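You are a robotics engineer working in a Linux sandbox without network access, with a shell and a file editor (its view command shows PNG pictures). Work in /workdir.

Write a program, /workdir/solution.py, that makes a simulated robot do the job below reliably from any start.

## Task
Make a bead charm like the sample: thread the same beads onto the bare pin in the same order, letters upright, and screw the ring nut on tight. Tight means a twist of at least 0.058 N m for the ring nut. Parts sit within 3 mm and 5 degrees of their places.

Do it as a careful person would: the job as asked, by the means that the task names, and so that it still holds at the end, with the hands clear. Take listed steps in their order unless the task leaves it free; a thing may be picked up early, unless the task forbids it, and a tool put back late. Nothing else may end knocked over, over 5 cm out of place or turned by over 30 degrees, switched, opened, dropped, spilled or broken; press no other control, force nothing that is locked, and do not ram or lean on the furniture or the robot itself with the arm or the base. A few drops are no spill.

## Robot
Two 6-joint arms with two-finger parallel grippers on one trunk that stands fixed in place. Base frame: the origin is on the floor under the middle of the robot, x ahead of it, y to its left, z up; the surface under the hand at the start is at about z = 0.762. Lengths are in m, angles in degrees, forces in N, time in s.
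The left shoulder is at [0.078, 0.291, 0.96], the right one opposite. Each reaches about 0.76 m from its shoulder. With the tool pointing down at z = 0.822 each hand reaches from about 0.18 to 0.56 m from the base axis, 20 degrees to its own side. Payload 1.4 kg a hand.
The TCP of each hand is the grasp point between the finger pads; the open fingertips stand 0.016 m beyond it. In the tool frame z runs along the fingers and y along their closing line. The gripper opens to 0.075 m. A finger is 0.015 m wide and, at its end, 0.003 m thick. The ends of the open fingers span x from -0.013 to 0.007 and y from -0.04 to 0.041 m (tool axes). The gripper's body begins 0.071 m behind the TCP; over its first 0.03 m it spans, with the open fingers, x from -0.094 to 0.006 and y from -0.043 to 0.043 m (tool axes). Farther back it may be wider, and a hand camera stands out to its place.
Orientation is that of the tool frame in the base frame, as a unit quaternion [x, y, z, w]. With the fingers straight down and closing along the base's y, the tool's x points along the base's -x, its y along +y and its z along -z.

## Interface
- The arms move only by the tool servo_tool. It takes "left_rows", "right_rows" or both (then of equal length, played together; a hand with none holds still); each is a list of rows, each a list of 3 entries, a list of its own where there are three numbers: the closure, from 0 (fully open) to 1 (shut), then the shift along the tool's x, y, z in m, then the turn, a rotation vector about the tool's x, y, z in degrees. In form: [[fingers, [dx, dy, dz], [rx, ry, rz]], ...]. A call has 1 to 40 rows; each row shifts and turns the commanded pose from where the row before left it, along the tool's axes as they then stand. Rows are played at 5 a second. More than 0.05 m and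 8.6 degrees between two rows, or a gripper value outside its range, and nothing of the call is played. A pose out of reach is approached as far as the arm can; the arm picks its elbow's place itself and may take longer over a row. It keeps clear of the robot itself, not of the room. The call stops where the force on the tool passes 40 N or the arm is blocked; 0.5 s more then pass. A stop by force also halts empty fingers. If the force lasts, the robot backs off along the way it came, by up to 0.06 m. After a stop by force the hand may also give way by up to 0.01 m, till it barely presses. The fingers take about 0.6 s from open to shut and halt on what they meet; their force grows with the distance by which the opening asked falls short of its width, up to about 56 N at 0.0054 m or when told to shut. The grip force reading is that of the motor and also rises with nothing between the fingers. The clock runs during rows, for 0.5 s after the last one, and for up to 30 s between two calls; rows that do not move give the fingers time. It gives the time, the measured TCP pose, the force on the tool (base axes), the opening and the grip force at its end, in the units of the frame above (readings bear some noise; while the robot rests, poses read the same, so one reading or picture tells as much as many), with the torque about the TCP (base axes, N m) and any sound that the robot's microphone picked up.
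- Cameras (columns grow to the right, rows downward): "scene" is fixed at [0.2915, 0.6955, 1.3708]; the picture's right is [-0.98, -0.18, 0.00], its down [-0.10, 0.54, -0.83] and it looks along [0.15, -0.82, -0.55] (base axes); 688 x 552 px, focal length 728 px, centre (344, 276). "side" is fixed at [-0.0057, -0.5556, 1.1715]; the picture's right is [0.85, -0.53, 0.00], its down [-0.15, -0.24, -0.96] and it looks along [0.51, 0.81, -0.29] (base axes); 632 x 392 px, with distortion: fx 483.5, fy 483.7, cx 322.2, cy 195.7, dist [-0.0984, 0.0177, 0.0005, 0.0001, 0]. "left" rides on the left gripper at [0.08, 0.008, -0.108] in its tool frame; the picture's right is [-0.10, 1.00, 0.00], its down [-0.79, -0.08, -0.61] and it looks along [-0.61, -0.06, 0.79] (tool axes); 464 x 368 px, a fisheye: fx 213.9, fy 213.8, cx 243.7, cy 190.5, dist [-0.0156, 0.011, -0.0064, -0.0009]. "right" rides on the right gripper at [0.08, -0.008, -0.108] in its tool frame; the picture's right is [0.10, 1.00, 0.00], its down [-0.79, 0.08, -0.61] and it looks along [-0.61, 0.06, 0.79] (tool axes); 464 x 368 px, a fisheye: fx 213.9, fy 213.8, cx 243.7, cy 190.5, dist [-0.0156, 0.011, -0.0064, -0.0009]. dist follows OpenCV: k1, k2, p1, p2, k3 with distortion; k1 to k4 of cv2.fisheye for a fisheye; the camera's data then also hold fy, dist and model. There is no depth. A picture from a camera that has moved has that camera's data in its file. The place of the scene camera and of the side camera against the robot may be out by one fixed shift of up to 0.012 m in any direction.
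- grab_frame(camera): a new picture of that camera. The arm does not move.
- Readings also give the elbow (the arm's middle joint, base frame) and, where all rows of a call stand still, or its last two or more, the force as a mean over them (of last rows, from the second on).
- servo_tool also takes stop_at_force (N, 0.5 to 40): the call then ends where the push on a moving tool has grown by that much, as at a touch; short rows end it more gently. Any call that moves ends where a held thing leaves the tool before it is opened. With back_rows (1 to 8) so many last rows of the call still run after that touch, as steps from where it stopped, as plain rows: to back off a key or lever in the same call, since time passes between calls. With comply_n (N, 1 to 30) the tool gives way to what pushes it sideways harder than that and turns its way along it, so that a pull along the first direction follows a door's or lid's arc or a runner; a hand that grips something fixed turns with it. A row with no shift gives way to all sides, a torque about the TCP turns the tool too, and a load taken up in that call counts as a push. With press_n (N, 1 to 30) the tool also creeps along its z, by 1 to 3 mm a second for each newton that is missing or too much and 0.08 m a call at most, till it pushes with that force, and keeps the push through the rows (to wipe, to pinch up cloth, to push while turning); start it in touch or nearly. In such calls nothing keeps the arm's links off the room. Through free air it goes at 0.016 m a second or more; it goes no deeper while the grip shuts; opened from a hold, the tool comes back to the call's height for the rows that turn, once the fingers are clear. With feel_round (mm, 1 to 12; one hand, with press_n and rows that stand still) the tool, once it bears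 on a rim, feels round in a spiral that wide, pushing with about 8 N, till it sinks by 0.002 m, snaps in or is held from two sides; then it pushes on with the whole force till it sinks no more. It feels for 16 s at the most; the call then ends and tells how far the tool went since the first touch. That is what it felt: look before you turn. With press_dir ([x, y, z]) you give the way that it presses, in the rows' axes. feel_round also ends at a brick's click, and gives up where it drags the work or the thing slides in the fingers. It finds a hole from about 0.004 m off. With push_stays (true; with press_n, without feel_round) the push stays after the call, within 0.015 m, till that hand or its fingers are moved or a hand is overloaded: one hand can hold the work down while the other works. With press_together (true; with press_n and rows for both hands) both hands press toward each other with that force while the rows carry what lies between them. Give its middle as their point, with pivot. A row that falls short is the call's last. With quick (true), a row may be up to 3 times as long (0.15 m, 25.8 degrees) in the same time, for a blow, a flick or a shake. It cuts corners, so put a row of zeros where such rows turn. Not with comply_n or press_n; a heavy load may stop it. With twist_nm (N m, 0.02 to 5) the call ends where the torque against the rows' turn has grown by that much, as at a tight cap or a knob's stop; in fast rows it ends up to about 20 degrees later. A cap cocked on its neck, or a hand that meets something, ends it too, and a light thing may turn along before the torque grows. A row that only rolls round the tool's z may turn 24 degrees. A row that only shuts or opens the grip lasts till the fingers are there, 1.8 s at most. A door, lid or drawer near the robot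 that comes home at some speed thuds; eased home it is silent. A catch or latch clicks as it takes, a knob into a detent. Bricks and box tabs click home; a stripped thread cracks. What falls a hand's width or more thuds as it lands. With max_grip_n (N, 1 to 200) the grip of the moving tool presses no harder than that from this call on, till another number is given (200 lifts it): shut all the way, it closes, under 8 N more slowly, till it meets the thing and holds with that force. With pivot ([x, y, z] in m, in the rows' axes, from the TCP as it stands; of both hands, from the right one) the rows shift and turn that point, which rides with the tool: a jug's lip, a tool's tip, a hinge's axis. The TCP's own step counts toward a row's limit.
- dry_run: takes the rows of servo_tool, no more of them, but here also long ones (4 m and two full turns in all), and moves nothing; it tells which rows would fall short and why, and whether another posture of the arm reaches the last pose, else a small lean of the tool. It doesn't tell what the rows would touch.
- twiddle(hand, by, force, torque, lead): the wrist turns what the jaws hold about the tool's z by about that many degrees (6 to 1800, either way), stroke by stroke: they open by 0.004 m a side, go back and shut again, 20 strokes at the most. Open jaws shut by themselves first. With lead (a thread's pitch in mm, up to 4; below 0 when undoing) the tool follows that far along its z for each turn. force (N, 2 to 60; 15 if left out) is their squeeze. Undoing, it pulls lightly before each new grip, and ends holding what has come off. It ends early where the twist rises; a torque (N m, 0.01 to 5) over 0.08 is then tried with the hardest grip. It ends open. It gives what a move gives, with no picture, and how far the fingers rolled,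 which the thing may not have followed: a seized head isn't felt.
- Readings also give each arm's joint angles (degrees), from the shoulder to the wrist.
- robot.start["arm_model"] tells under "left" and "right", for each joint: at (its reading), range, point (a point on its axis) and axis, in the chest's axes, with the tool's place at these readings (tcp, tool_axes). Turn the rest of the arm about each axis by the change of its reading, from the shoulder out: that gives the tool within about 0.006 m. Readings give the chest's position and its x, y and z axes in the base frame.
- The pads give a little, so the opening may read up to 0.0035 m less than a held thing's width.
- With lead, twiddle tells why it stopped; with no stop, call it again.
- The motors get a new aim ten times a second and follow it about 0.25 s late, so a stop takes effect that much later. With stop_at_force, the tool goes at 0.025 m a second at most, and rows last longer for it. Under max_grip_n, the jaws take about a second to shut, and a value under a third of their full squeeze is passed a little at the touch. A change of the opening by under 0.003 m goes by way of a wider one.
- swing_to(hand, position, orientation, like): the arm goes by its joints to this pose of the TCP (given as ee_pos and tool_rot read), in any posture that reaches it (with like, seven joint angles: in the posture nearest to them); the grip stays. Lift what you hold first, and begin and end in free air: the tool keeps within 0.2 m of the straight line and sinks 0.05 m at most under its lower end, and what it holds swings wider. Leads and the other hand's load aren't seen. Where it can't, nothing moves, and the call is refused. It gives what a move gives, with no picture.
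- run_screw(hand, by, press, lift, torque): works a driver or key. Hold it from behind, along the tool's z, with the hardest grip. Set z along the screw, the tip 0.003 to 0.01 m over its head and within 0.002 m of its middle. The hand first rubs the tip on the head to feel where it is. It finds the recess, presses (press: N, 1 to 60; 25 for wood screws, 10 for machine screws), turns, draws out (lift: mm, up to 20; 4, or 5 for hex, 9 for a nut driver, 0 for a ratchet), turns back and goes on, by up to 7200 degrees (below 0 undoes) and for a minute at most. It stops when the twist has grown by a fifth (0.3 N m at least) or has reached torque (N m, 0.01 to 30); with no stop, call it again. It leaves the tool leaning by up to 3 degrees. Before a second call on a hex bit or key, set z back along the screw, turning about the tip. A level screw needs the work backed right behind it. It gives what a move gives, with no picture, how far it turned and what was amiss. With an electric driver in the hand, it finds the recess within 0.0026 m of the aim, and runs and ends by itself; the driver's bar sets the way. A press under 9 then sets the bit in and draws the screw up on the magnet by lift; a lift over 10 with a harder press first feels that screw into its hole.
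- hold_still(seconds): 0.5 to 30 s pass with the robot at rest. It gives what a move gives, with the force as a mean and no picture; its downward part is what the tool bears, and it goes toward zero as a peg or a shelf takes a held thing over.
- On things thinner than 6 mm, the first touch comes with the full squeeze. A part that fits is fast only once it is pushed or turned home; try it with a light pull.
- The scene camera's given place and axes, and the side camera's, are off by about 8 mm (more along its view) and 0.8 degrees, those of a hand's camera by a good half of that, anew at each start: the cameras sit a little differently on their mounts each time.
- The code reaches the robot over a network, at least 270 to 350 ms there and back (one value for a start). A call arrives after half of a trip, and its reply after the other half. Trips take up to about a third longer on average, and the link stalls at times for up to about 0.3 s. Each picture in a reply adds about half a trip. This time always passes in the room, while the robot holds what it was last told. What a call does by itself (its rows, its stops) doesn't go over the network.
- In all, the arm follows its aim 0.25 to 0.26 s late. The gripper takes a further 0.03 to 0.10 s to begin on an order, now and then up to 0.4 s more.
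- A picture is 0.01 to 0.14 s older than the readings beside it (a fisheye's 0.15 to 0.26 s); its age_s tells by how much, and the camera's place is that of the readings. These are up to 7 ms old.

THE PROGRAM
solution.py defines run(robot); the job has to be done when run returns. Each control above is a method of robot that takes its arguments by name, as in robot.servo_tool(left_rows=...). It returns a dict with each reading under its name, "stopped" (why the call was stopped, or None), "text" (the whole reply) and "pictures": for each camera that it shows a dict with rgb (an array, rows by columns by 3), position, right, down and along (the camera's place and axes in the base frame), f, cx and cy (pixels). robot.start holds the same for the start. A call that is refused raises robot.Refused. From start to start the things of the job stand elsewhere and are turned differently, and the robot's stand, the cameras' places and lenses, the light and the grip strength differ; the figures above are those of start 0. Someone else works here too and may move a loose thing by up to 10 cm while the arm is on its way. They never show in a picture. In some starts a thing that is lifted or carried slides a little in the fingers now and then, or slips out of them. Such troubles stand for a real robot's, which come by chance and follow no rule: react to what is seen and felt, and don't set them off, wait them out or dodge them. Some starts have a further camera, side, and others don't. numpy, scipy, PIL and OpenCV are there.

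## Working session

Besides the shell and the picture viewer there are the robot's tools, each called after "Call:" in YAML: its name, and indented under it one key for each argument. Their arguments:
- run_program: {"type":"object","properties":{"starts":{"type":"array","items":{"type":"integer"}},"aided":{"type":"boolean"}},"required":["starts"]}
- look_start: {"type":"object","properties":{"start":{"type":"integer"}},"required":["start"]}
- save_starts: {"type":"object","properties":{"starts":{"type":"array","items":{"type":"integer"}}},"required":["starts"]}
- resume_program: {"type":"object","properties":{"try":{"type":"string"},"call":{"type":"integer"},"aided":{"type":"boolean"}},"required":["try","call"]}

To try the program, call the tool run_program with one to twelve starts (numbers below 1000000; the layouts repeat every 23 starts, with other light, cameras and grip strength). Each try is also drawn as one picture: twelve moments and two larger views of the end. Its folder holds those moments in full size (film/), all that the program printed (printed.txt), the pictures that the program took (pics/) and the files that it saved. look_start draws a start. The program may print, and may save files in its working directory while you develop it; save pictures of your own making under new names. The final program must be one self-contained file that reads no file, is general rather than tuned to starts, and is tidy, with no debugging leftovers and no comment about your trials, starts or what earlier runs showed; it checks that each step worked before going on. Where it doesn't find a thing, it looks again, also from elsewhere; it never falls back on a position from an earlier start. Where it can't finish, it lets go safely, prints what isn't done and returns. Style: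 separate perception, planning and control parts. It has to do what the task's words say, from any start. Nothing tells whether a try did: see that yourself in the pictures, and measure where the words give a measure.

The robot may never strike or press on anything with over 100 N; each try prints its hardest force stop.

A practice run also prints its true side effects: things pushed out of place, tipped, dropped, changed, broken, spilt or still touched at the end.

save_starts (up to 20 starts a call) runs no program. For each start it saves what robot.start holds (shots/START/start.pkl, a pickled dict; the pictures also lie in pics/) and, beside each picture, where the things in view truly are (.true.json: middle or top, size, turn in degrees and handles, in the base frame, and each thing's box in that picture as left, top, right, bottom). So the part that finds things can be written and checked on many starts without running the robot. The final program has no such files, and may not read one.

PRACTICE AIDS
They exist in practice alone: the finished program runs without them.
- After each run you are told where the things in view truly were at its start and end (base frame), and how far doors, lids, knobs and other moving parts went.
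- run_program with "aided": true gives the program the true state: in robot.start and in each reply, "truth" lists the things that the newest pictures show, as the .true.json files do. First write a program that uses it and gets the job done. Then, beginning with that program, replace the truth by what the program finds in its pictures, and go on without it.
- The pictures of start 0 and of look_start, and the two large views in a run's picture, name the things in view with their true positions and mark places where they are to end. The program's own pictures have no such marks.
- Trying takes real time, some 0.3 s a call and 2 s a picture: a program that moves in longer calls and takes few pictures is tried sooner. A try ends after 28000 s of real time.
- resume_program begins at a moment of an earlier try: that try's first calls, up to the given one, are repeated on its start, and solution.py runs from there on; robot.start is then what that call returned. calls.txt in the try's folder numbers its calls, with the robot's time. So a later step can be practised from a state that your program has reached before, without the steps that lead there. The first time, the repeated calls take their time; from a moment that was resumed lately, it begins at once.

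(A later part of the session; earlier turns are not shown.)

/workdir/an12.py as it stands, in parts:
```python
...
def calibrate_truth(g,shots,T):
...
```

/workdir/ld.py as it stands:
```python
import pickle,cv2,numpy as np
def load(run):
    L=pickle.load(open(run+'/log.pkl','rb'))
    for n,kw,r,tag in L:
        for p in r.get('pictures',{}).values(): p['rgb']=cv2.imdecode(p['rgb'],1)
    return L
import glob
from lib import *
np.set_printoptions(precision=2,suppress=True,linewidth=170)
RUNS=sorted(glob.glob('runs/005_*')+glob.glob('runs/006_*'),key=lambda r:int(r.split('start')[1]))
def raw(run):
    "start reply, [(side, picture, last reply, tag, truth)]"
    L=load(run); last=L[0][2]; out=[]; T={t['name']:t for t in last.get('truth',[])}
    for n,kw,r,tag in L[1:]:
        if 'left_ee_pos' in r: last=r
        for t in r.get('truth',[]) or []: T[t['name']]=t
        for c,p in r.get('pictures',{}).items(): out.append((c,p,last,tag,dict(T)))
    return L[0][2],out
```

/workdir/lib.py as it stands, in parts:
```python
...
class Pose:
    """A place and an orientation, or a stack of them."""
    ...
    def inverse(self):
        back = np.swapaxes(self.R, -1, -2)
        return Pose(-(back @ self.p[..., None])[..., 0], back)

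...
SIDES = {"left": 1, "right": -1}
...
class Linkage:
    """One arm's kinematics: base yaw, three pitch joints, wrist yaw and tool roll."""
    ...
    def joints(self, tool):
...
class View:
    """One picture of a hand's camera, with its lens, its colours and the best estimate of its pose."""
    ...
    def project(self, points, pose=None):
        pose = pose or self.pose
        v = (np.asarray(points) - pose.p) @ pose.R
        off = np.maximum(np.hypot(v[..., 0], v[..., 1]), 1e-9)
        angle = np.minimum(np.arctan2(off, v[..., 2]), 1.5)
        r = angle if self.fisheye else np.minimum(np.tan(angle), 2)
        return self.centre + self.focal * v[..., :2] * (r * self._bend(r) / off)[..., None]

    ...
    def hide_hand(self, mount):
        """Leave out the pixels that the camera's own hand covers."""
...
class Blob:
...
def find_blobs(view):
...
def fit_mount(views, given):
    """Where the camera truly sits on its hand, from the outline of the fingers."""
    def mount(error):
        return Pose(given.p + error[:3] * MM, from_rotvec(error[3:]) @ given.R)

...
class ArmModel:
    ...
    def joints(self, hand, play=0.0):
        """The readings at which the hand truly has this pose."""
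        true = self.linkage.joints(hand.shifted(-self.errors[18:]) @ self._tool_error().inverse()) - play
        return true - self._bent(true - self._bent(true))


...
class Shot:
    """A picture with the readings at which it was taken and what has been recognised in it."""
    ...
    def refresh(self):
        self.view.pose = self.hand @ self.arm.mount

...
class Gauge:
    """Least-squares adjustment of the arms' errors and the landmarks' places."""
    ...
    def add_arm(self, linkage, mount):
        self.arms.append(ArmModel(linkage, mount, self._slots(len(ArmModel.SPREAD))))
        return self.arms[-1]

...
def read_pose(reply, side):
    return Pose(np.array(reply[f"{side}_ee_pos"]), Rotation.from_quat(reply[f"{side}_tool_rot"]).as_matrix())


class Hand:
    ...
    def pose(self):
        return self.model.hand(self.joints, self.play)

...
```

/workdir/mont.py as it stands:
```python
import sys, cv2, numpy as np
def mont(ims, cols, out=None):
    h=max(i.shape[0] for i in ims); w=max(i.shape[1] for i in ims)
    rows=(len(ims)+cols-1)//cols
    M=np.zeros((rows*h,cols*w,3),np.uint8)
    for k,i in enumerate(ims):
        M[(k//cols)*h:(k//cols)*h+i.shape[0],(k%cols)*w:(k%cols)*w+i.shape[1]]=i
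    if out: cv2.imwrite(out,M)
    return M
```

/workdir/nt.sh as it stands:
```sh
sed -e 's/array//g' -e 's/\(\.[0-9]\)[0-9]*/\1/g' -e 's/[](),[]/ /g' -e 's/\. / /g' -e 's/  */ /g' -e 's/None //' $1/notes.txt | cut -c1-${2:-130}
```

```bash
cd /workdir && sh nt.sh runs/016* 150 | tail -n +7 > v/t.txt; grep -n "stopped" v/t.txt | head -3;  head -12 v/t.txt; echo ...; tail -62 v/t.txt | cut -c1-100
```

```text
25: 0.0 stopped in row 3 left hand : the held thing left the tool; the commanded pose is now the measured one
44: 0.0 stopped in row 4 left hand : the torque grew by the amount asked; the commanded pose is now the measured one
69: 0.0 stopped in row 4 left hand : the held thing left the tool; the commanded pose is now the measured one
over 0.0
hover True 409 54 957 137.0 2 1.2 2.2 -3.4 
peck -0.1 0.0 -7.9 409 53 949 137.0 1 410 54 855 -90.0 1 
let go az -40 410 55 949 137.0 0 -90.0 0 op 40.3 0.1 -1 5 -3 
shut az -41 413 51 949 135.0 2 -90.0 2 op 3.5 13.1 -8 7 0 
turn az -90 409 52 949 87.0 1 -92.0 1 op 3.5 13.8 -8 2 2 
open az -91 410 55 949 87.0 0 -92.0 0 op 39.4 0.0 0 -3 1 
shut az -3 410 59 949 87.0 2 -91.0 2 op 21.0 11.2 -2 -6 3 
turn az -89 411 59 949 2.0 1 -91.0 1 op 20.9 10.8 2 -5 7 
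open az -89 410 55 949 3.0 0 -91.0 0 op 39.7 0.0 3 -5 9 
shut az 3 406 56 949 1.0 1 -90.0 1 op 3.8 12.5 -7 0 -2 
turn az -90 407 61 949 -92.0 2 -91.0 2 op 3.8 12.8 2 -9 11 
...
open az -68 410 55 945 108.0 0 -90.0 0 op 39.7 0.1 -8 4 0 
shut az 18 410 58 945 108.0 1 -90.0 1 op 20.9 12.5 0 3 -4 
turn az -89 409 61 945 1.0 2 -91.0 2 op 20.8 11.8 2 -8 4 
open az -89 410 55 945 2.0 0 -90.0 0 op 39.7 0.0 6 -7 8 
shut az 2 410 59 945 2.0 1 -90.0 1 op 15.3 12.0 -3 -9 2 
turn az -90 410 61 945 -82.0 2 -91.0 2 op 14.8 8.8 2 -11 2 
open az -90 410 55 944 -82.0 0 -90.0 0 op 39.6 0.0 3 -8 3 
shut az 8 410 58 945 -82.0 1 -90.0 1 op 20.5 13.5 3 12 -3 
turn az -90 412 58 944 -178.0 1 -92.0 1 op 20.2 14.0 -2 -9 2 
open az -90 410 55 944 -178.0 0 -91.0 0 op 40.1 0.1 3 -8 4 
shut az 2 411 56 944 179.0 1 -88.0 1 op 3.5 20.2 -5 -5 -4 
turn az -32 410 54 944 145.0 0 -89.0 0 op 3.5 20.0 -3 0 -4 
 0.0 stopped in row 11 left hand : the torque grew by the amount asked; the commanded pose is now th
open az -32 410 55 944 145.0 0 -89.0 0 op 39.8 0.0 -1 2 3 
shut az -36 415 49 944 141.0 3 -90.0 3 op 3.6 13.2 -10 10 0 
turn az -64 412 49 944 115.0 2 -91.0 2 op 3.6 12.7 1 9 -2 
 0.0 stopped in row 9 left hand : the torque grew by the amount asked; the commanded pose is now the
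open az -64 410 55 944 115.0 0 -91.0 0 op 39.8 0.0 0 7 -5 
shut az -65 411 50 944 113.0 2 -92.0 2 op 3.1 53.2 -6 11 8 
turn az -73 408 48 944 105.0 2 -92.0 2 op 3.3 53.1 -11 -2 3 
 0.0 stopped in row 8 left hand : the torque grew by the amount asked; the commanded pose is now the
open az -73 410 55 944 106.0 0 -90.0 0 op 40.0 0.0 1 -2 3 
shut az 16 410 58 944 106.0 1 -90.0 1 op 20.2 52.6 -2 4 2 
turn az 13 409 57 944 103.0 1 -93.0 1 op 20.2 52.9 1 1 7 
 0.0 stopped in row 4 left hand : the torque grew by the amount asked; the commanded pose is now the
open az 13 410 55 944 104.0 0 -92.0 0 op 40.3 0.1 3 -1 -1 
shut az 14 410 58 944 104.0 1 -92.0 1 op 20.3 52.9 3 -7 3 
turn az 13 410 58 944 103.0 1 -92.0 1 op 20.3 53.0 -2 -2 5 
 0.0 stopped in row 3 left hand : the torque grew by the amount asked; the commanded pose is now the
open az 13 410 55 944 103.0 0 -92.0 0 op 40.2 0.0 -3 0 -5 
shut az 14 410 57 944 103.0 1 -91.0 1 op 20.1 53.0 -6 -9 0 
turn az 12 409 57 944 102.0 1 -93.0 1 op 20.1 53.2 0 -3 5 
 0.1 stopped in row 3 left hand : the torque grew by the amount asked; the commanded pose is now the
open az 12 410 55 944 102.0 0 -92.0 0 op 40.1 0.1 -1 -2 0 
shut az 12 410 57 944 103.0 1 -92.0 1 op 20.1 52.7 3 2 1 
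turn az 3 410 58 944 94.0 1 -92.0 1 op 20.1 53.0 -3 -6 4 
 0.1 stopped in row 9 left hand : the torque grew by the amount asked; the commanded pose is now the
open az 3 410 55 944 95.0 0 -91.0 0 op 40.2 0.1 -6 2 -5 
shut az 5 410 60 944 95.0 2 -91.0 2 op 20.4 53.0 6 5 -1 
turn az 3 409 61 944 94.0 2 -92.0 2 op 20.4 52.9 -5 -2 7 
 0.1 stopped in row 4 left hand : the torque grew by the amount asked; the commanded pose is now the
open az 3 410 55 944 95.0 0 -91.0 0 op 40.5 0.0 -4 0 0 
shut az 5 410 58 944 95.0 1 -91.0 1 op 19.9 53.2 -6 -5 -7 
turn az 2 410 58 944 92.0 1 -93.0 1 op 19.9 53.0 6 4 7 
 0.2 stopped in row 4 left hand : the torque grew by the amount asked; the commanded pose is now the
open az 2 410 55 944 93.0 0 -92.0 0 op 40.0 0.1 3 4 1 
shut az 3 410 58 944 93.0 1 -92.0 1 op 20.1 53.0 3 6 -7 
turn az -9 411 58 944 81.0 1 -93.0 1 op 20.1 53.3 5 -2 14 
 0.2 stopped in row 12 left hand : the torque grew by the amount asked; the commanded pose is now th
open az -9 410 55 944 82.0 0 -91.0 0 op 40.3 0.1 -4 -2 3 
shut az -8 410 58 944 83.0 1 -91.0 1 op 20.4 53.2 -3 -5 -3 
turn az -36 411 57 944 56.0 1 -94.0 1 op 20.3 52.9 0 -14 42 
open az -38 410 55 944 58.0 0 -92.0 0 op 39.9 0.1 -3 -3 2 
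shut az -33 412 57 944 58.0 1 -91.0 1 op 20.2 52.9 5 -1 2 
turn az -63 409 57 944 52.0 1 -93.0 1 op 17.9 53.3 -13 -2 17 
open az -63 410 55 944 54.0 0 -91.0 0 op 40.2 0.0 -5 3 4 
shut az -36 412 58 944 54.0 1 -91.0 1 op 20.4 53.0 -4 -2 -1 
turn az -66 410 53 944 51.0 1 -92.0 1 op 17.6 53.2 -9 -4 8 
open az -67 410 55 944 51.0 0 -92.0 0 op 39.8 0.0 3 2 7 
shut az -40 413 58 944 52.0 1 -91.0 1 op 20.6 52.6 3 5 -3 
turn az -69 408 53 944 49.0 1 -92.0 1 op 17.5 52.9 -8 1 11 
open az -70 410 55 944 49.0 0 -92.0 0 op 39.5 0.0 -2 -2 4 
```

```bash
cd /workdir && cat > prep.py <<'E'
"""cache: shots with poses calibrated by the truth"""
from ld import *
from an12 import calibrate_truth
import pickle,sys
def shots_of(run):
    st,P=raw(run); g=Gauge(); out=[]; arms={}
    for s in SIDES:
        link=Linkage(np.array(st['chest position'])+(0.06,0.3*SIDES[s],0))
        given=read_pose(st,s).inverse()@View(st['pictures'][s],0).pose
        arms[s]=g.add_arm(link,fit_mount([View(p,r[s+'_opening']) for c,p,r,tag,T in P if c==s and tag=='survey'],given))
    T0=[T for c,p,r,tag,T in P if tag=='survey'][-1]
    for c,p,r,tag,T in P:
        v=View(p,r[c+'_opening']); v.hide_hand(arms[c].mount); sh=Shot(arms[c],v,arms[c].linkage.joints(read_pose(r,c)),find_blobs(v)); sh.refresh()
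        v.tones=None; v.rgb=None; out.append((sh,c,p,r,tag,T))
    g.shots=[o[0] for o in out if o[4]=='survey' or o[4].startswith('look')]
    calibrate_truth(g,g.shots,T0)
    for o in out: o[0].refresh()
    return [dict(pic=p,side=c,opening=r[c+'_opening'],tag=tag,T=T,cam=(sh.view.pose.p,sh.view.pose.R),mount=(sh.arm.mount.p,sh.arm.mount.R),joints=sh.joints) for sh,c,p,r,tag,T in out]
def view_of(d):
    v=View(d['pic'],d['opening']); v.pose=Pose(*d['cam']); v.hide_hand(Pose(*d['mount'])); return v
def cached(run): return pickle.load(open(run+'/shots.pkl','rb'))
if __name__=='__main__':
    for run in sys.argv[1:] or RUNS+['runs/008_start0','runs/013_start4']:
        S=shots_of(run)
        for d in S: d['pic']={k:v for k,v in d['pic'].items()}
        pickle.dump(S,open(run+'/shots.pkl','wb'))
E
time python3 prep.py; python3 - <<'E'
import sys; sys.path.insert(0,'/workdir')
from prep import *
from mont import mont
names=['black disc bead','white disc bead','teal barrel bead','purple round bead','green letter bead','yellow letter bead','orange letter bead','pink letter bead','ring nut']
ims={n:[] for n in names}
for run in RUNS:
    for d in cached(run):
        n=d['tag'][5:]
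        if n in ims and len(ims[n])<9:
            v=view_of(d); u=v.project(np.array(d['T'][n]['centre'])).astype(int); h=28
            if u.min()>h: ims[n].append(cv2.resize(d['pic']['rgb'][u[1]-h:u[1]+h,u[0]-h:u[0]+h,::-1][::-1,::-1],None,fx=2.4,fy=2.4,interpolation=cv2.INTER_CUBIC))
mont([i for n in names for i in (ims[n]+[ims[n][0]*0]*9)[:9]],9,'/workdir/v/a.png')
E
```

```text
real	2m16.353s
user	3m23.901s
sys	0m34.872s
```

View /workdir/v/a.png

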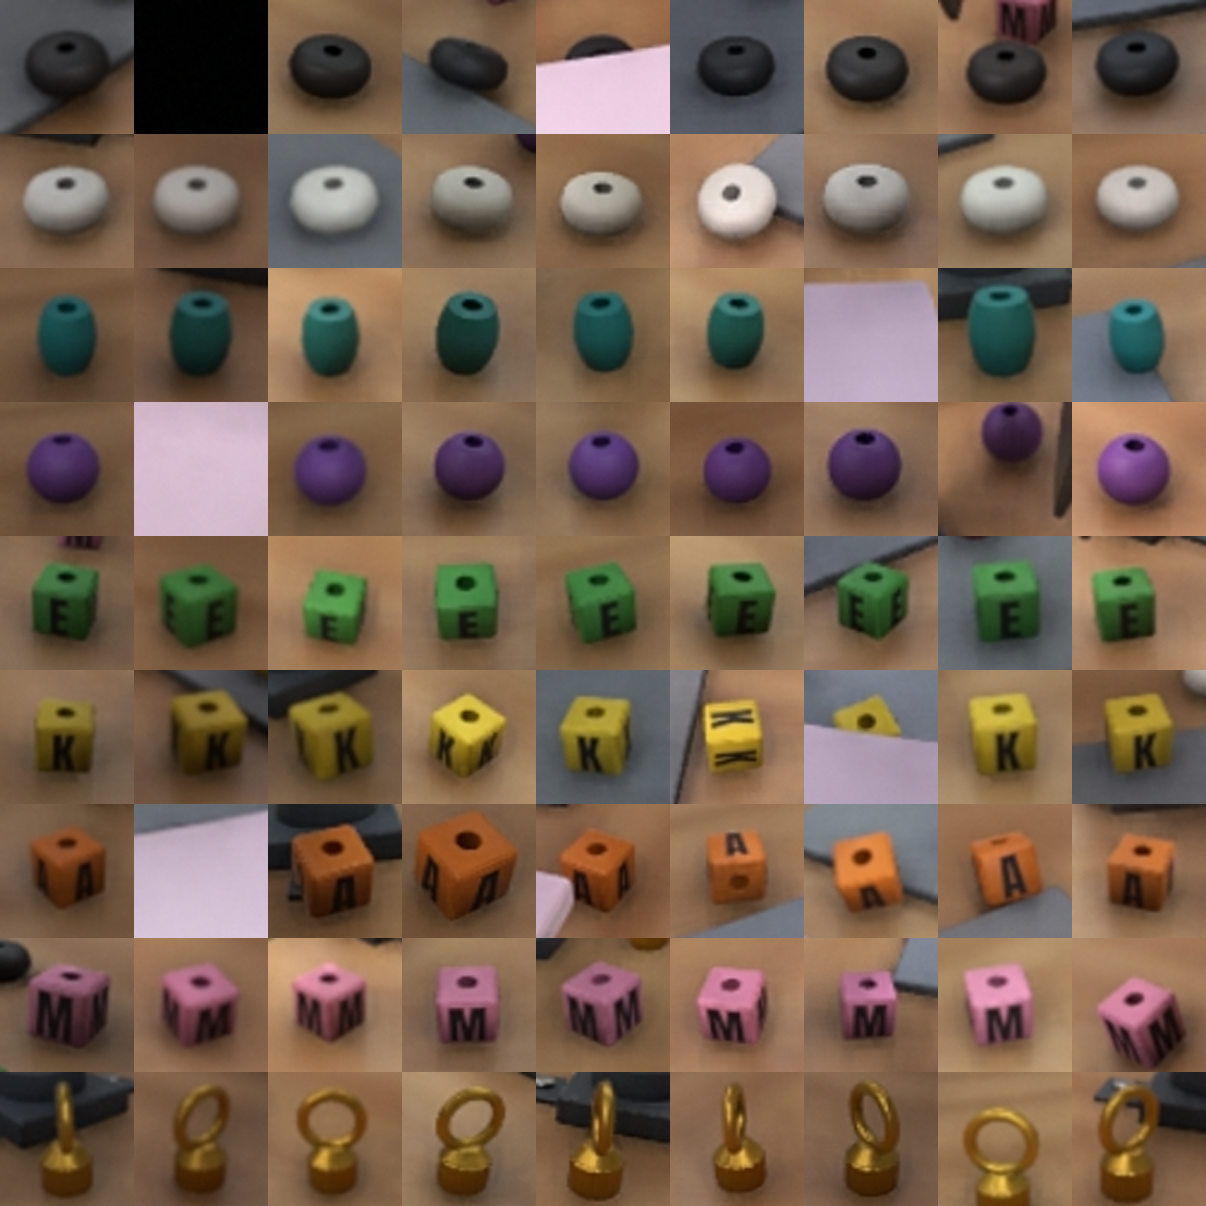

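```bash
cd /workdir && ls -la . src dev runs | head -120 && wc -l src/*.py
```

```text
.:
total 268
drwxr-xr-x  9 agent agent  4096 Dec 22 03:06 .
drwxr-xr-x 22 root  root   4096 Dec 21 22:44 ..
-rw-r--r--  1 agent agent  1854 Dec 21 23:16 an1.py
-rw-r--r--  1 agent agent  1994 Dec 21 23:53 an10.py
-rw-r--r--  1 agent agent  1991 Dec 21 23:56 an11.py
-rw-r--r--  1 agent agent  1666 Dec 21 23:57 an12.py
-rw-r--r--  1 agent agent   754 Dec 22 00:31 an13.py
-rw-r--r--  1 agent agent  1200 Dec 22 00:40 an14.py
-rw-r--r--  1 agent agent  1219 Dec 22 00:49 an15.py
-rw-r--r--  1 agent agent  1003 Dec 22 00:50 an16.py
-rw-r--r--  1 agent agent   399 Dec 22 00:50 an17.py
-rw-r--r--  1 agent agent   535 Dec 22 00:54 an18.py
-rw-r--r--  1 agent agent  3125 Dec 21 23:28 an2.py
-rw-r--r--  1 agent agent  2007 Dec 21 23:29 an3.py
-rw-r--r--  1 agent agent   883 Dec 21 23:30 an4.py
-rw-r--r--  1 agent agent  1185 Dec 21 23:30 an5.py
-rw-r--r--  1 agent agent  3821 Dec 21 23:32 an6.py
-rw-r--r--  1 agent agent   749 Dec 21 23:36 an7.py
-rw-r--r--  1 agent agent  1228 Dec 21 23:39 an8.py
-rw-r--r--  1 agent agent  1155 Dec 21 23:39 an9.py
-rw-r--r--  1 agent agent    35 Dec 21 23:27 build.sh
-rw-r--r--  1 agent agent  1695 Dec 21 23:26 cs.py
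drwxr-xr-x  2 agent agent  4096 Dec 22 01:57 dev
-rw-r--r--  1 agent agent  1243 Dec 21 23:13 e1.py
-rw-r--r--  1 agent agent  2757 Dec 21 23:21 e2.py
-rw-r--r--  1 agent agent  2232 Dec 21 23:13 explib.py
-rw-r--r--  1 agent agent  1191 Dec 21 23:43 fake.py
-rw-r--r--  1 agent agent  2990 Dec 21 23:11 kin.py
-rw-r--r--  1 agent agent   810 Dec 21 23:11 kin0.py
-rw-r--r--  1 agent agent   791 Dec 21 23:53 ld.py
-rw-r--r--  1 agent agent 40042 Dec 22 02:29 lib.py
-rw-r--r--  1 agent agent   123 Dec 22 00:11 mk.sh
-rw-r--r--  1 agent agent   359 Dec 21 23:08 mont.py
-rw-r--r--  1 agent agent   147 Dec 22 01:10 nt.sh
drwxr-xr-x  2 agent agent  4096 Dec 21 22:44 pics
-rw-r--r--  1 agent agent  1514 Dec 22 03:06 prep.py
drwxr-xr-x 29 agent agent  4096 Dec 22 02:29 runs
drwxr-xr-x 42 agent agent  4096 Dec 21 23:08 shots
-rw-r--r--  1 agent agent 57152 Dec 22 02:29 solution.py
drwxr-xr-x  2 agent agent  4096 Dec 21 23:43 src
drwxr-xr-x  3 agent agent  4096 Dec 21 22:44 start0
-rw-r--r--  1 agent agent   671 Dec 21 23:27 t1.py
-rw-r--r--  1 agent agent   983 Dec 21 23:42 t2.py
-rw-r--r--  1 agent agent   333 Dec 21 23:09 tr.py
drwxr-xr-x  2 agent agent  4096 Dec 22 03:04 v

dev:
total 64
drwxr-xr-x 2 agent agent 4096 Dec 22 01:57 .
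drwxr-xr-x 9 agent agent 4096 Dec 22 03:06 ..
-rw-r--r-- 1 agent agent 7809 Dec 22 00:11 aid.py
-rw-r--r-- 1 agent agent 1594 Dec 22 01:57 aid2.py
-rw-r--r-- 1 agent agent 2189 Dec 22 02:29 e10.py
-rw-r--r-- 1 agent agent 3620 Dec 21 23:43 e3.py
-rw-r--r-- 1 agent agent  799 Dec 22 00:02 e4.py
-rw-r--r-- 1 agent agent  365 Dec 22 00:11 e5.py
-rw-r--r-- 1 agent agent  983 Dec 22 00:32 e6.py
-rw-r--r-- 1 agent agent 1568 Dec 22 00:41 e7.py
-rw-r--r-- 1 agent agent 2279 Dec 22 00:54 e8.py
-rw-r--r-- 1 agent agent 1957 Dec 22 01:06 e9.py
-rw-r--r-- 1 agent agent  917 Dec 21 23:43 log.py
-rw-r--r-- 1 agent agent 4601 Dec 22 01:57 m13.py

runs:
total 116
drwxr-xr-x 29 agent agent 4096 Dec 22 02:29 .
drwxr-xr-x  9 agent agent 4096 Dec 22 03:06 ..
drwxr-xr-x  4 agent agent 4096 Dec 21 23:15 003_start0
drwxr-xr-x  4 agent agent 4096 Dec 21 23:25 004_start4
drwxr-xr-x  4 agent agent 4096 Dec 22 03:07 005_start15
drwxr-xr-x  4 agent agent 4096 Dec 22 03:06 005_start4
drwxr-xr-x  4 agent agent 4096 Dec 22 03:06 006_start1
drwxr-xr-x  4 agent agent 4096 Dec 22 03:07 006_start11
drwxr-xr-x  4 agent agent 4096 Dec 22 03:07 006_start12
drwxr-xr-x  4 agent agent 4096 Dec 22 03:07 006_start13
drwxr-xr-x  4 agent agent 4096 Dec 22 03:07 006_start17
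drwxr-xr-x  4 agent agent 4096 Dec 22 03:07 006_start19
drwxr-xr-x  4 agent agent 4096 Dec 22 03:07 006_start21
drwxr-xr-x  4 agent agent 4096 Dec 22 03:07 006_start22
drwxr-xr-x  4 agent agent 4096 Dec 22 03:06 006_start3
drwxr-xr-x  4 agent agent 4096 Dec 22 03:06 006_start5
drwxr-xr-x  4 agent agent 4096 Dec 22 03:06 006_start8
drwxr-xr-x  4 agent agent 4096 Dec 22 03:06 006_start9
drwxr-xr-x  4 agent agent 4096 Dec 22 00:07 007_start4
drwxr-xr-x  4 agent agent 4096 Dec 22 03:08 008_start0
drwxr-xr-x  4 agent agent 4096 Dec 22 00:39 009_start0
drwxr-xr-x  4 agent agent 4096 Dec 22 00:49 010_start0
drwxr-xr-x  4 agent agent 4096 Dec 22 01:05 011_start0
drwxr-xr-x  4 agent agent 4096 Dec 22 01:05 011_start9
drwxr-xr-x  4 agent agent 4096 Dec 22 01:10 012_start4
drwxr-xr-x  4 agent agent 4096 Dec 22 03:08 013_start4
drwxr-xr-x  4 agent agent 4096 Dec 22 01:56 014_start4
drwxr-xr-x  4 agent agent 4096 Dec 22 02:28 015_start4
drwxr-xr-x  4 agent agent 4096 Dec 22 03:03 016_start4

src:
total 60
drwxr-xr-x 2 agent agent  4096 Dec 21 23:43 .
drwxr-xr-x 9 agent agent  4096 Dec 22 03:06 ..
-rw-r--r-- 1 agent agent  3050 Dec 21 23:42 00_head.py
-rw-r--r-- 1 agent agent  3784 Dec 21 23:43 10_known.py
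-rw-r--r-- 1 agent agent  3869 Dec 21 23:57 12_arm.py
-rw-r--r-- 1 agent agent 10492 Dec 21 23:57 20_view.py
-rw-r--r-- 1 agent agent  6252 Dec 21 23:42 30_gauge.py
-rw-r--r-- 1 agent agent   897 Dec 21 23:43 32_chart.py
-rw-r--r-- 1 agent agent  5457 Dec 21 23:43 40_plan.py
-rw-r--r-- 1 agent agent  6241 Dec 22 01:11 50_control.py
  105 src/00_head.py
  104 src/10_known.py
   74 src/12_arm.py
  204 src/20_view.py
  138 src/30_gauge.py
   22 src/32_chart.py
  103 src/40_plan.py
  117 src/50_control.py
  867 total
```

```bash
cd /workdir && cat src/00_head.py src/10_known.py src/12_arm.py
```

```text
"""Copy a sample bead charm: thread its beads onto the bare pin and screw the ring nut on.

The file has four parts: what is known beforehand, perception, planning and control; the job
at the end ties them together.  Lengths are in m and angles in degrees, in the base frame.
"""
from dataclasses import dataclass, field
from itertools import product
from typing import Callable

import cv2
import numpy as np
from scipy import ndimage
from scipy.linalg import block_diag
from scipy.optimize import least_squares
from scipy.spatial.transform import Rotation

# ======================================================================================
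# Geometry
# ======================================================================================

MM = 0.001
EX, EY, UP = np.eye(3)


def unit(v):
    return v / np.maximum(np.linalg.norm(v, axis=-1, keepdims=True), 1e-12)


def norm(v):
    return float(np.linalg.norm(v))


def from_rotvec(v):
    return Rotation.from_rotvec(np.reshape(v, (-1, 3)), degrees=True).as_matrix().reshape(np.shape(v) + (3,))


def to_rotvec(R):
    return Rotation.from_matrix(R).as_rotvec(degrees=True)


def turn(axis, degrees):
    return from_rotvec(np.multiply.outer(degrees, axis))


def angle_between(a, b):
    return float(np.degrees(np.arccos(np.clip(unit(a) @ unit(b), -1, 1))))


def shortest_turn(a, b):
    """The smallest rotation that takes direction a to direction b."""
    axis = np.cross(a, b)
    return turn(unit(axis if norm(axis) > 1e-9 else np.cross(a, [0.6, 0.8, 0.0])), angle_between(a, b))


def heading(v):
    return float(np.degrees(np.arctan2(v[1], v[0])))


def level(azimuth):
    return turn(UP, azimuth) @ EX


def wrap(angle, period=360.0):
    return (angle + period / 2) % period - period / 2


def tool_frame(azimuth, lean):
    """Tool axes with a level closing line and the fingers leaning from straight down toward the azimuth."""
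    return turn(UP, azimuth) @ turn(EY, -np.asarray(lean)) @ np.diag([-1.0, 1.0, -1.0])


@dataclass
class Pose:
    """A place and an orientation, or a stack of them."""
    p: np.ndarray
    R: np.ndarray = field(default_factory=lambda: np.eye(3))

    def __matmul__(self, other):
        return Pose(self.p + (self.R @ other.p[..., None])[..., 0], self.R @ other.R)

    def __getitem__(self, index):
        return Pose(self.p[index], self.R[index])

    def inverse(self):
        back = np.swapaxes(self.R, -1, -2)
        return Pose(-(back @ self.p[..., None])[..., 0], back)

    def apply(self, points):
        return np.asarray(points) @ np.swapaxes(self.R, -1, -2) + (self.p[:, None] if self.p.ndim > 1 else self.p)

    def shifted(self, by):
        return Pose(self.p + by, self.R)

    def turned(self, R, about):
        return Pose(about + R @ (self.p - about), R @ self.R)

    def toward(self, other, share):
        return Pose(self.p + np.multiply.outer(share, other.p - self.p),
                    turn(to_rotvec(other.R @ self.R.T), share) @ self.R)

    @property
    def axis(self):
        return self.R[..., 2]


# ======================================================================================
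# Known beforehand: the kit's parts
# ======================================================================================

TABLE_Z = 0.762
BOARD_Z = TABLE_Z + 6 * MM
HOLE_RADIUS = 3 * MM
PIN_FOOT_Z = TABLE_Z + 24 * MM
PIN_TIP_Z = TABLE_Z + 174 * MM
SAMPLE_FOOT_Z = TABLE_Z + 37 * MM
SAMPLE_TOP_Z = TABLE_Z + 210 * MM
CRUISE_Z = TABLE_Z + 270 * MM


def rounded_box(*outside, radius):
    """Distance to a box with rounded edges, from the distances beyond its faces."""
    beyond = sum(np.maximum(d + radius, 0) ** 2 for d in outside) ** 0.5
    return beyond + np.minimum(np.maximum.reduce(outside) + radius, 0) - radius


def disc_distance(x, y, z):
    return rounded_box(np.sqrt(x * x + y * y) - 13, np.abs(z) - 6, radius=5.5)


def round_distance(x, y, z):
    return np.maximum(np.sqrt(x * x + y * y + z * z) - 11, np.abs(z) - 9.5)


def barrel_distance(x, y, z):
    return np.maximum(np.sqrt((np.sqrt(x * x + y * y) + 13.5) ** 2 + z * z) - 23, np.abs(z) - 11)


def cube_distance(x, y, z):
    return rounded_box(np.abs(x) - 9, np.abs(y) - 9, np.abs(z) - 9, radius=0.5)


def nut_distance(x, y, z):
    r = np.sqrt(x * x + y * y)
    body = np.maximum.reduce([r - 8, -17.5 - z, z + 3.5, 0.75 * (r - 8) + 0.66 * (z + 8)])
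    ring = np.sqrt((np.sqrt(x * x + (z - 6.2) ** 2) - 9.3) ** 2 + y * y) - 2
    return np.minimum(body, ring)


def tip_distance(x, y, z):
    r = np.sqrt(x * x + y * y)
    return np.maximum.reduce([r - 2.5, z, 0.82 * (r - 1.5) + 0.57 * z])


@dataclass(frozen=True, eq=False)
class Shape:
    """A part's form about its middle, with z along its hole; `distance` works in mm."""
    name: str
    height: float
    width: float
    radius: float
    distance: Callable


DISC = Shape("disc", 12 * MM, 26 * MM, 13.2 * MM, disc_distance)
ROUND = Shape("round", 19 * MM, 22 * MM, 11 * MM, round_distance)
BARREL = Shape("barrel", 22 * MM, 19 * MM, 13 * MM, barrel_distance)
CUBE = Shape("letter", 18 * MM, 18 * MM, 15.5 * MM, cube_distance)
NUT = Shape("nut", 35 * MM, 23 * MM, 19.5 * MM, nut_distance)
TIP = Shape("tip", 24 * MM, 5 * MM, 12 * MM, tip_distance)

# log(R/G), log(B/G) and log brightness, each against that of the table top
COLOURS = {
    "black": (-0.22, 0.31, -0.85), "white": (-0.23, 0.27, 0.45), "teal": (-1.02, 0.27, -0.50),
    "green": (-0.76, -0.28, -0.30), "yellow": (-0.11, -0.66, 0.10), "orange": (0.28, -0.34, -0.15),
    "pink": (0.18, 0.48, 0.15), "purple": (0.13, 0.88, -0.20), "red": (0.69, 0.40, -0.35),
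    "blue": (-0.65, 0.90, -0.50), "gold": (0.06, -0.55, -0.20),
}
WOOD, BOARD, PAPER = (0.0, 0.0, 0.0), (-0.27, 0.35, 0.0), (-0.14, 0.39, 0.48)
HUES = {name: ("warm" if name in ("yellow", "orange", "gold") else name) for name in COLOURS}

# The strokes of each letter, in mm from the middle of a face
LETTERS = {
    "A": [[(-4.2, -5), (0, 5), (4.2, -5)], [(-2.5, -2), (2.5, -2)]],
    "E": [[(3.5, 5), (-3, 5), (-3, -5), (3.5, -5)], [(-3, 0), (3, 0)]],
    "K": [[(-3.5, 5), (-3.5, -5)], [(3.5, 5), (-2.5, 0), (4, -5)]],
    "M": [[(-4.2, -5), (-4.2, 5), (0, -2.5), (4.2, 5), (4.2, -5)]],
    "T": [[(-4, 5), (4, 5)], [(0, 5), (0, -5)]],
}


@dataclass(frozen=True, eq=False)
class Kind:
    colour: str
    shape: Shape
    letter: str = ""

    def __str__(self):
        return "ring nut" if self.shape is NUT else f"{self.colour} {self.shape.name} bead"


BEADS = [
    Kind("black", DISC), Kind("white", DISC), Kind("yellow", DISC), Kind("teal", BARREL), Kind("blue", BARREL),
    Kind("purple", ROUND), Kind("red", ROUND), Kind("pink", CUBE, "M"), Kind("orange", CUBE, "A"),
    Kind("yellow", CUBE, "K"), Kind("green", CUBE, "E"), Kind("white", CUBE, "T"),
]
RING_NUT = Kind("gold", NUT)
PIN_TIP = Kind("white", TIP)


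# ======================================================================================
# Known beforehand: the robot's arms and hands
# ======================================================================================

SIDES = {"left": 1, "right": -1}
FULL_OPENING = 75 * MM
FINGER_FRONT = 6 * MM
FINGER_Z = MM * np.array([16, 8, 0, -8, -16, -24, -32, -42, -55])
FINGER_BACK = MM * np.array([-3.1, -12.9, -21.1, -27.6, -34.3, -41, -62, -94, -94])
FINGER_THICKNESS = MM * np.array([2.85, 4.2, 5.7, 6.95, 9.7, 13.2, 16.4, 20.6, 25])
FINGER_CORNER = np.array([FINGER_FRONT, 0, FINGER_Z[0]])


def finger_sections(opening, z):
    """The corners (inner front, outer front, inner back) of both fingers at the depths z, in tool axes."""
    back, thickness = (np.interp(-z, -FINGER_Z, row) for row in (FINGER_BACK, FINGER_THICKNESS))
    front, inner = np.full_like(z, FINGER_FRONT), np.full_like(z, opening / 2)
    recess = 0.0475 * (10.5 * MM - z)
    corners = np.array([[front, inner, z], [front, inner + thickness, z], [back, inner + recess, z]]).transpose(0, 2, 1)
    return np.array([corners, corners * (1, -1, 1)])


class Linkage:
    """One arm's kinematics: base yaw, three pitch joints, wrist yaw and tool roll."""
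    AXES = np.array([UP, EY, EY, EY, EX, UP])
    LINKS = np.array([[0.02, 0, 0], [0, 0, 0.264], [-0.06, 0, 0.245], [0, 0, 0.074], [0, 0, 0], [0.044, 0, 0.1662]])
    LIMITS = np.array([[-140, 140], [-88, 118], [2, 175], [-88, 88], [-88, 88], [-118, 118]])
    MASSES = np.array([0, 1.4, 1.0, 0.45, 0.35, 0.6])

    def __init__(self, base):
        self.base = base

    def chain(self, joints):
        """The tool's pose, and a point on each joint's axis and that axis."""
        joints = np.asarray(joints, float)
        pose, pivots, axes = Pose(np.broadcast_to(self.base, joints.shape[:-1] + (3,))), [], []
        for index, (axis, link) in enumerate(zip(self.AXES, self.LINKS)):
            R = pose.R @ turn(axis, joints[..., index])
            pivots.append(pose.p)
            axes.append(R @ axis)
            pose = Pose(pose.p + R @ link, R)
        return pose, np.stack(pivots, -2), np.stack(axes, -2)

    def tool(self, joints):
        return self.chain(joints)[0]

    def joints(self, tool):
        wrist = tool.p - tool.R @ self.LINKS[5] - self.base
        yaw = np.degrees(np.arctan2(wrist[..., 1], wrist[..., 0]))
        R = turn(UP, -yaw) @ tool.R
        pitch = np.arctan2(R[..., 0, 2], R[..., 2, 2]) % (2 * np.pi)
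        out = np.hypot(wrist[..., 0], wrist[..., 1]) - self.LINKS[0, 0] - self.LINKS[3, 2] * np.sin(pitch)
        up = wrist[..., 2] - self.LINKS[3, 2] * np.cos(pitch)
        upper, fore = norm(self.LINKS[1]), norm(self.LINKS[2])
        bend = np.arccos(np.clip((out ** 2 + up ** 2 - upper ** 2 - fore ** 2) / (2 * upper * fore), -1, 1))
        shoulder = np.arctan2(out, up) - np.arctan2(fore * np.sin(bend), upper + fore * np.cos(bend))
        elbow = bend - np.arctan2(self.LINKS[2, 0], self.LINKS[2, 2])
        rest = [shoulder, elbow, pitch - shoulder - elbow, -np.arcsin(np.clip(R[..., 1, 2], -1, 1)),
                np.arctan2(R[..., 1, 0], R[..., 1, 1])]
        return np.stack([yaw, *np.degrees(rest)], -1)

    def leeway(self, joints):
        """Degrees left to the nearest joint limit or to the stretched elbow."""
        to_limits = np.minimum(joints - self.LIMITS[:, 0], self.LIMITS[:, 1] - joints).min(-1)
        return np.minimum(to_limits, (joints[..., 2] - 24) / 2)

    def gravity_torques(self, joints):
        tool, pivots, axes = self.chain(joints)
        middles = (pivots + np.concatenate([pivots[..., 1:, :], (tool.p - 0.04 * tool.axis)[..., None, :]], -2)) / 2
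        beyond = np.triu(np.ones((6, 6))) * self.MASSES
        moments = beyond @ middles - beyond.sum(1)[:, None] * pivots
        return np.sum(np.cross(moments, -9.81 * UP) * axes, -1)
```

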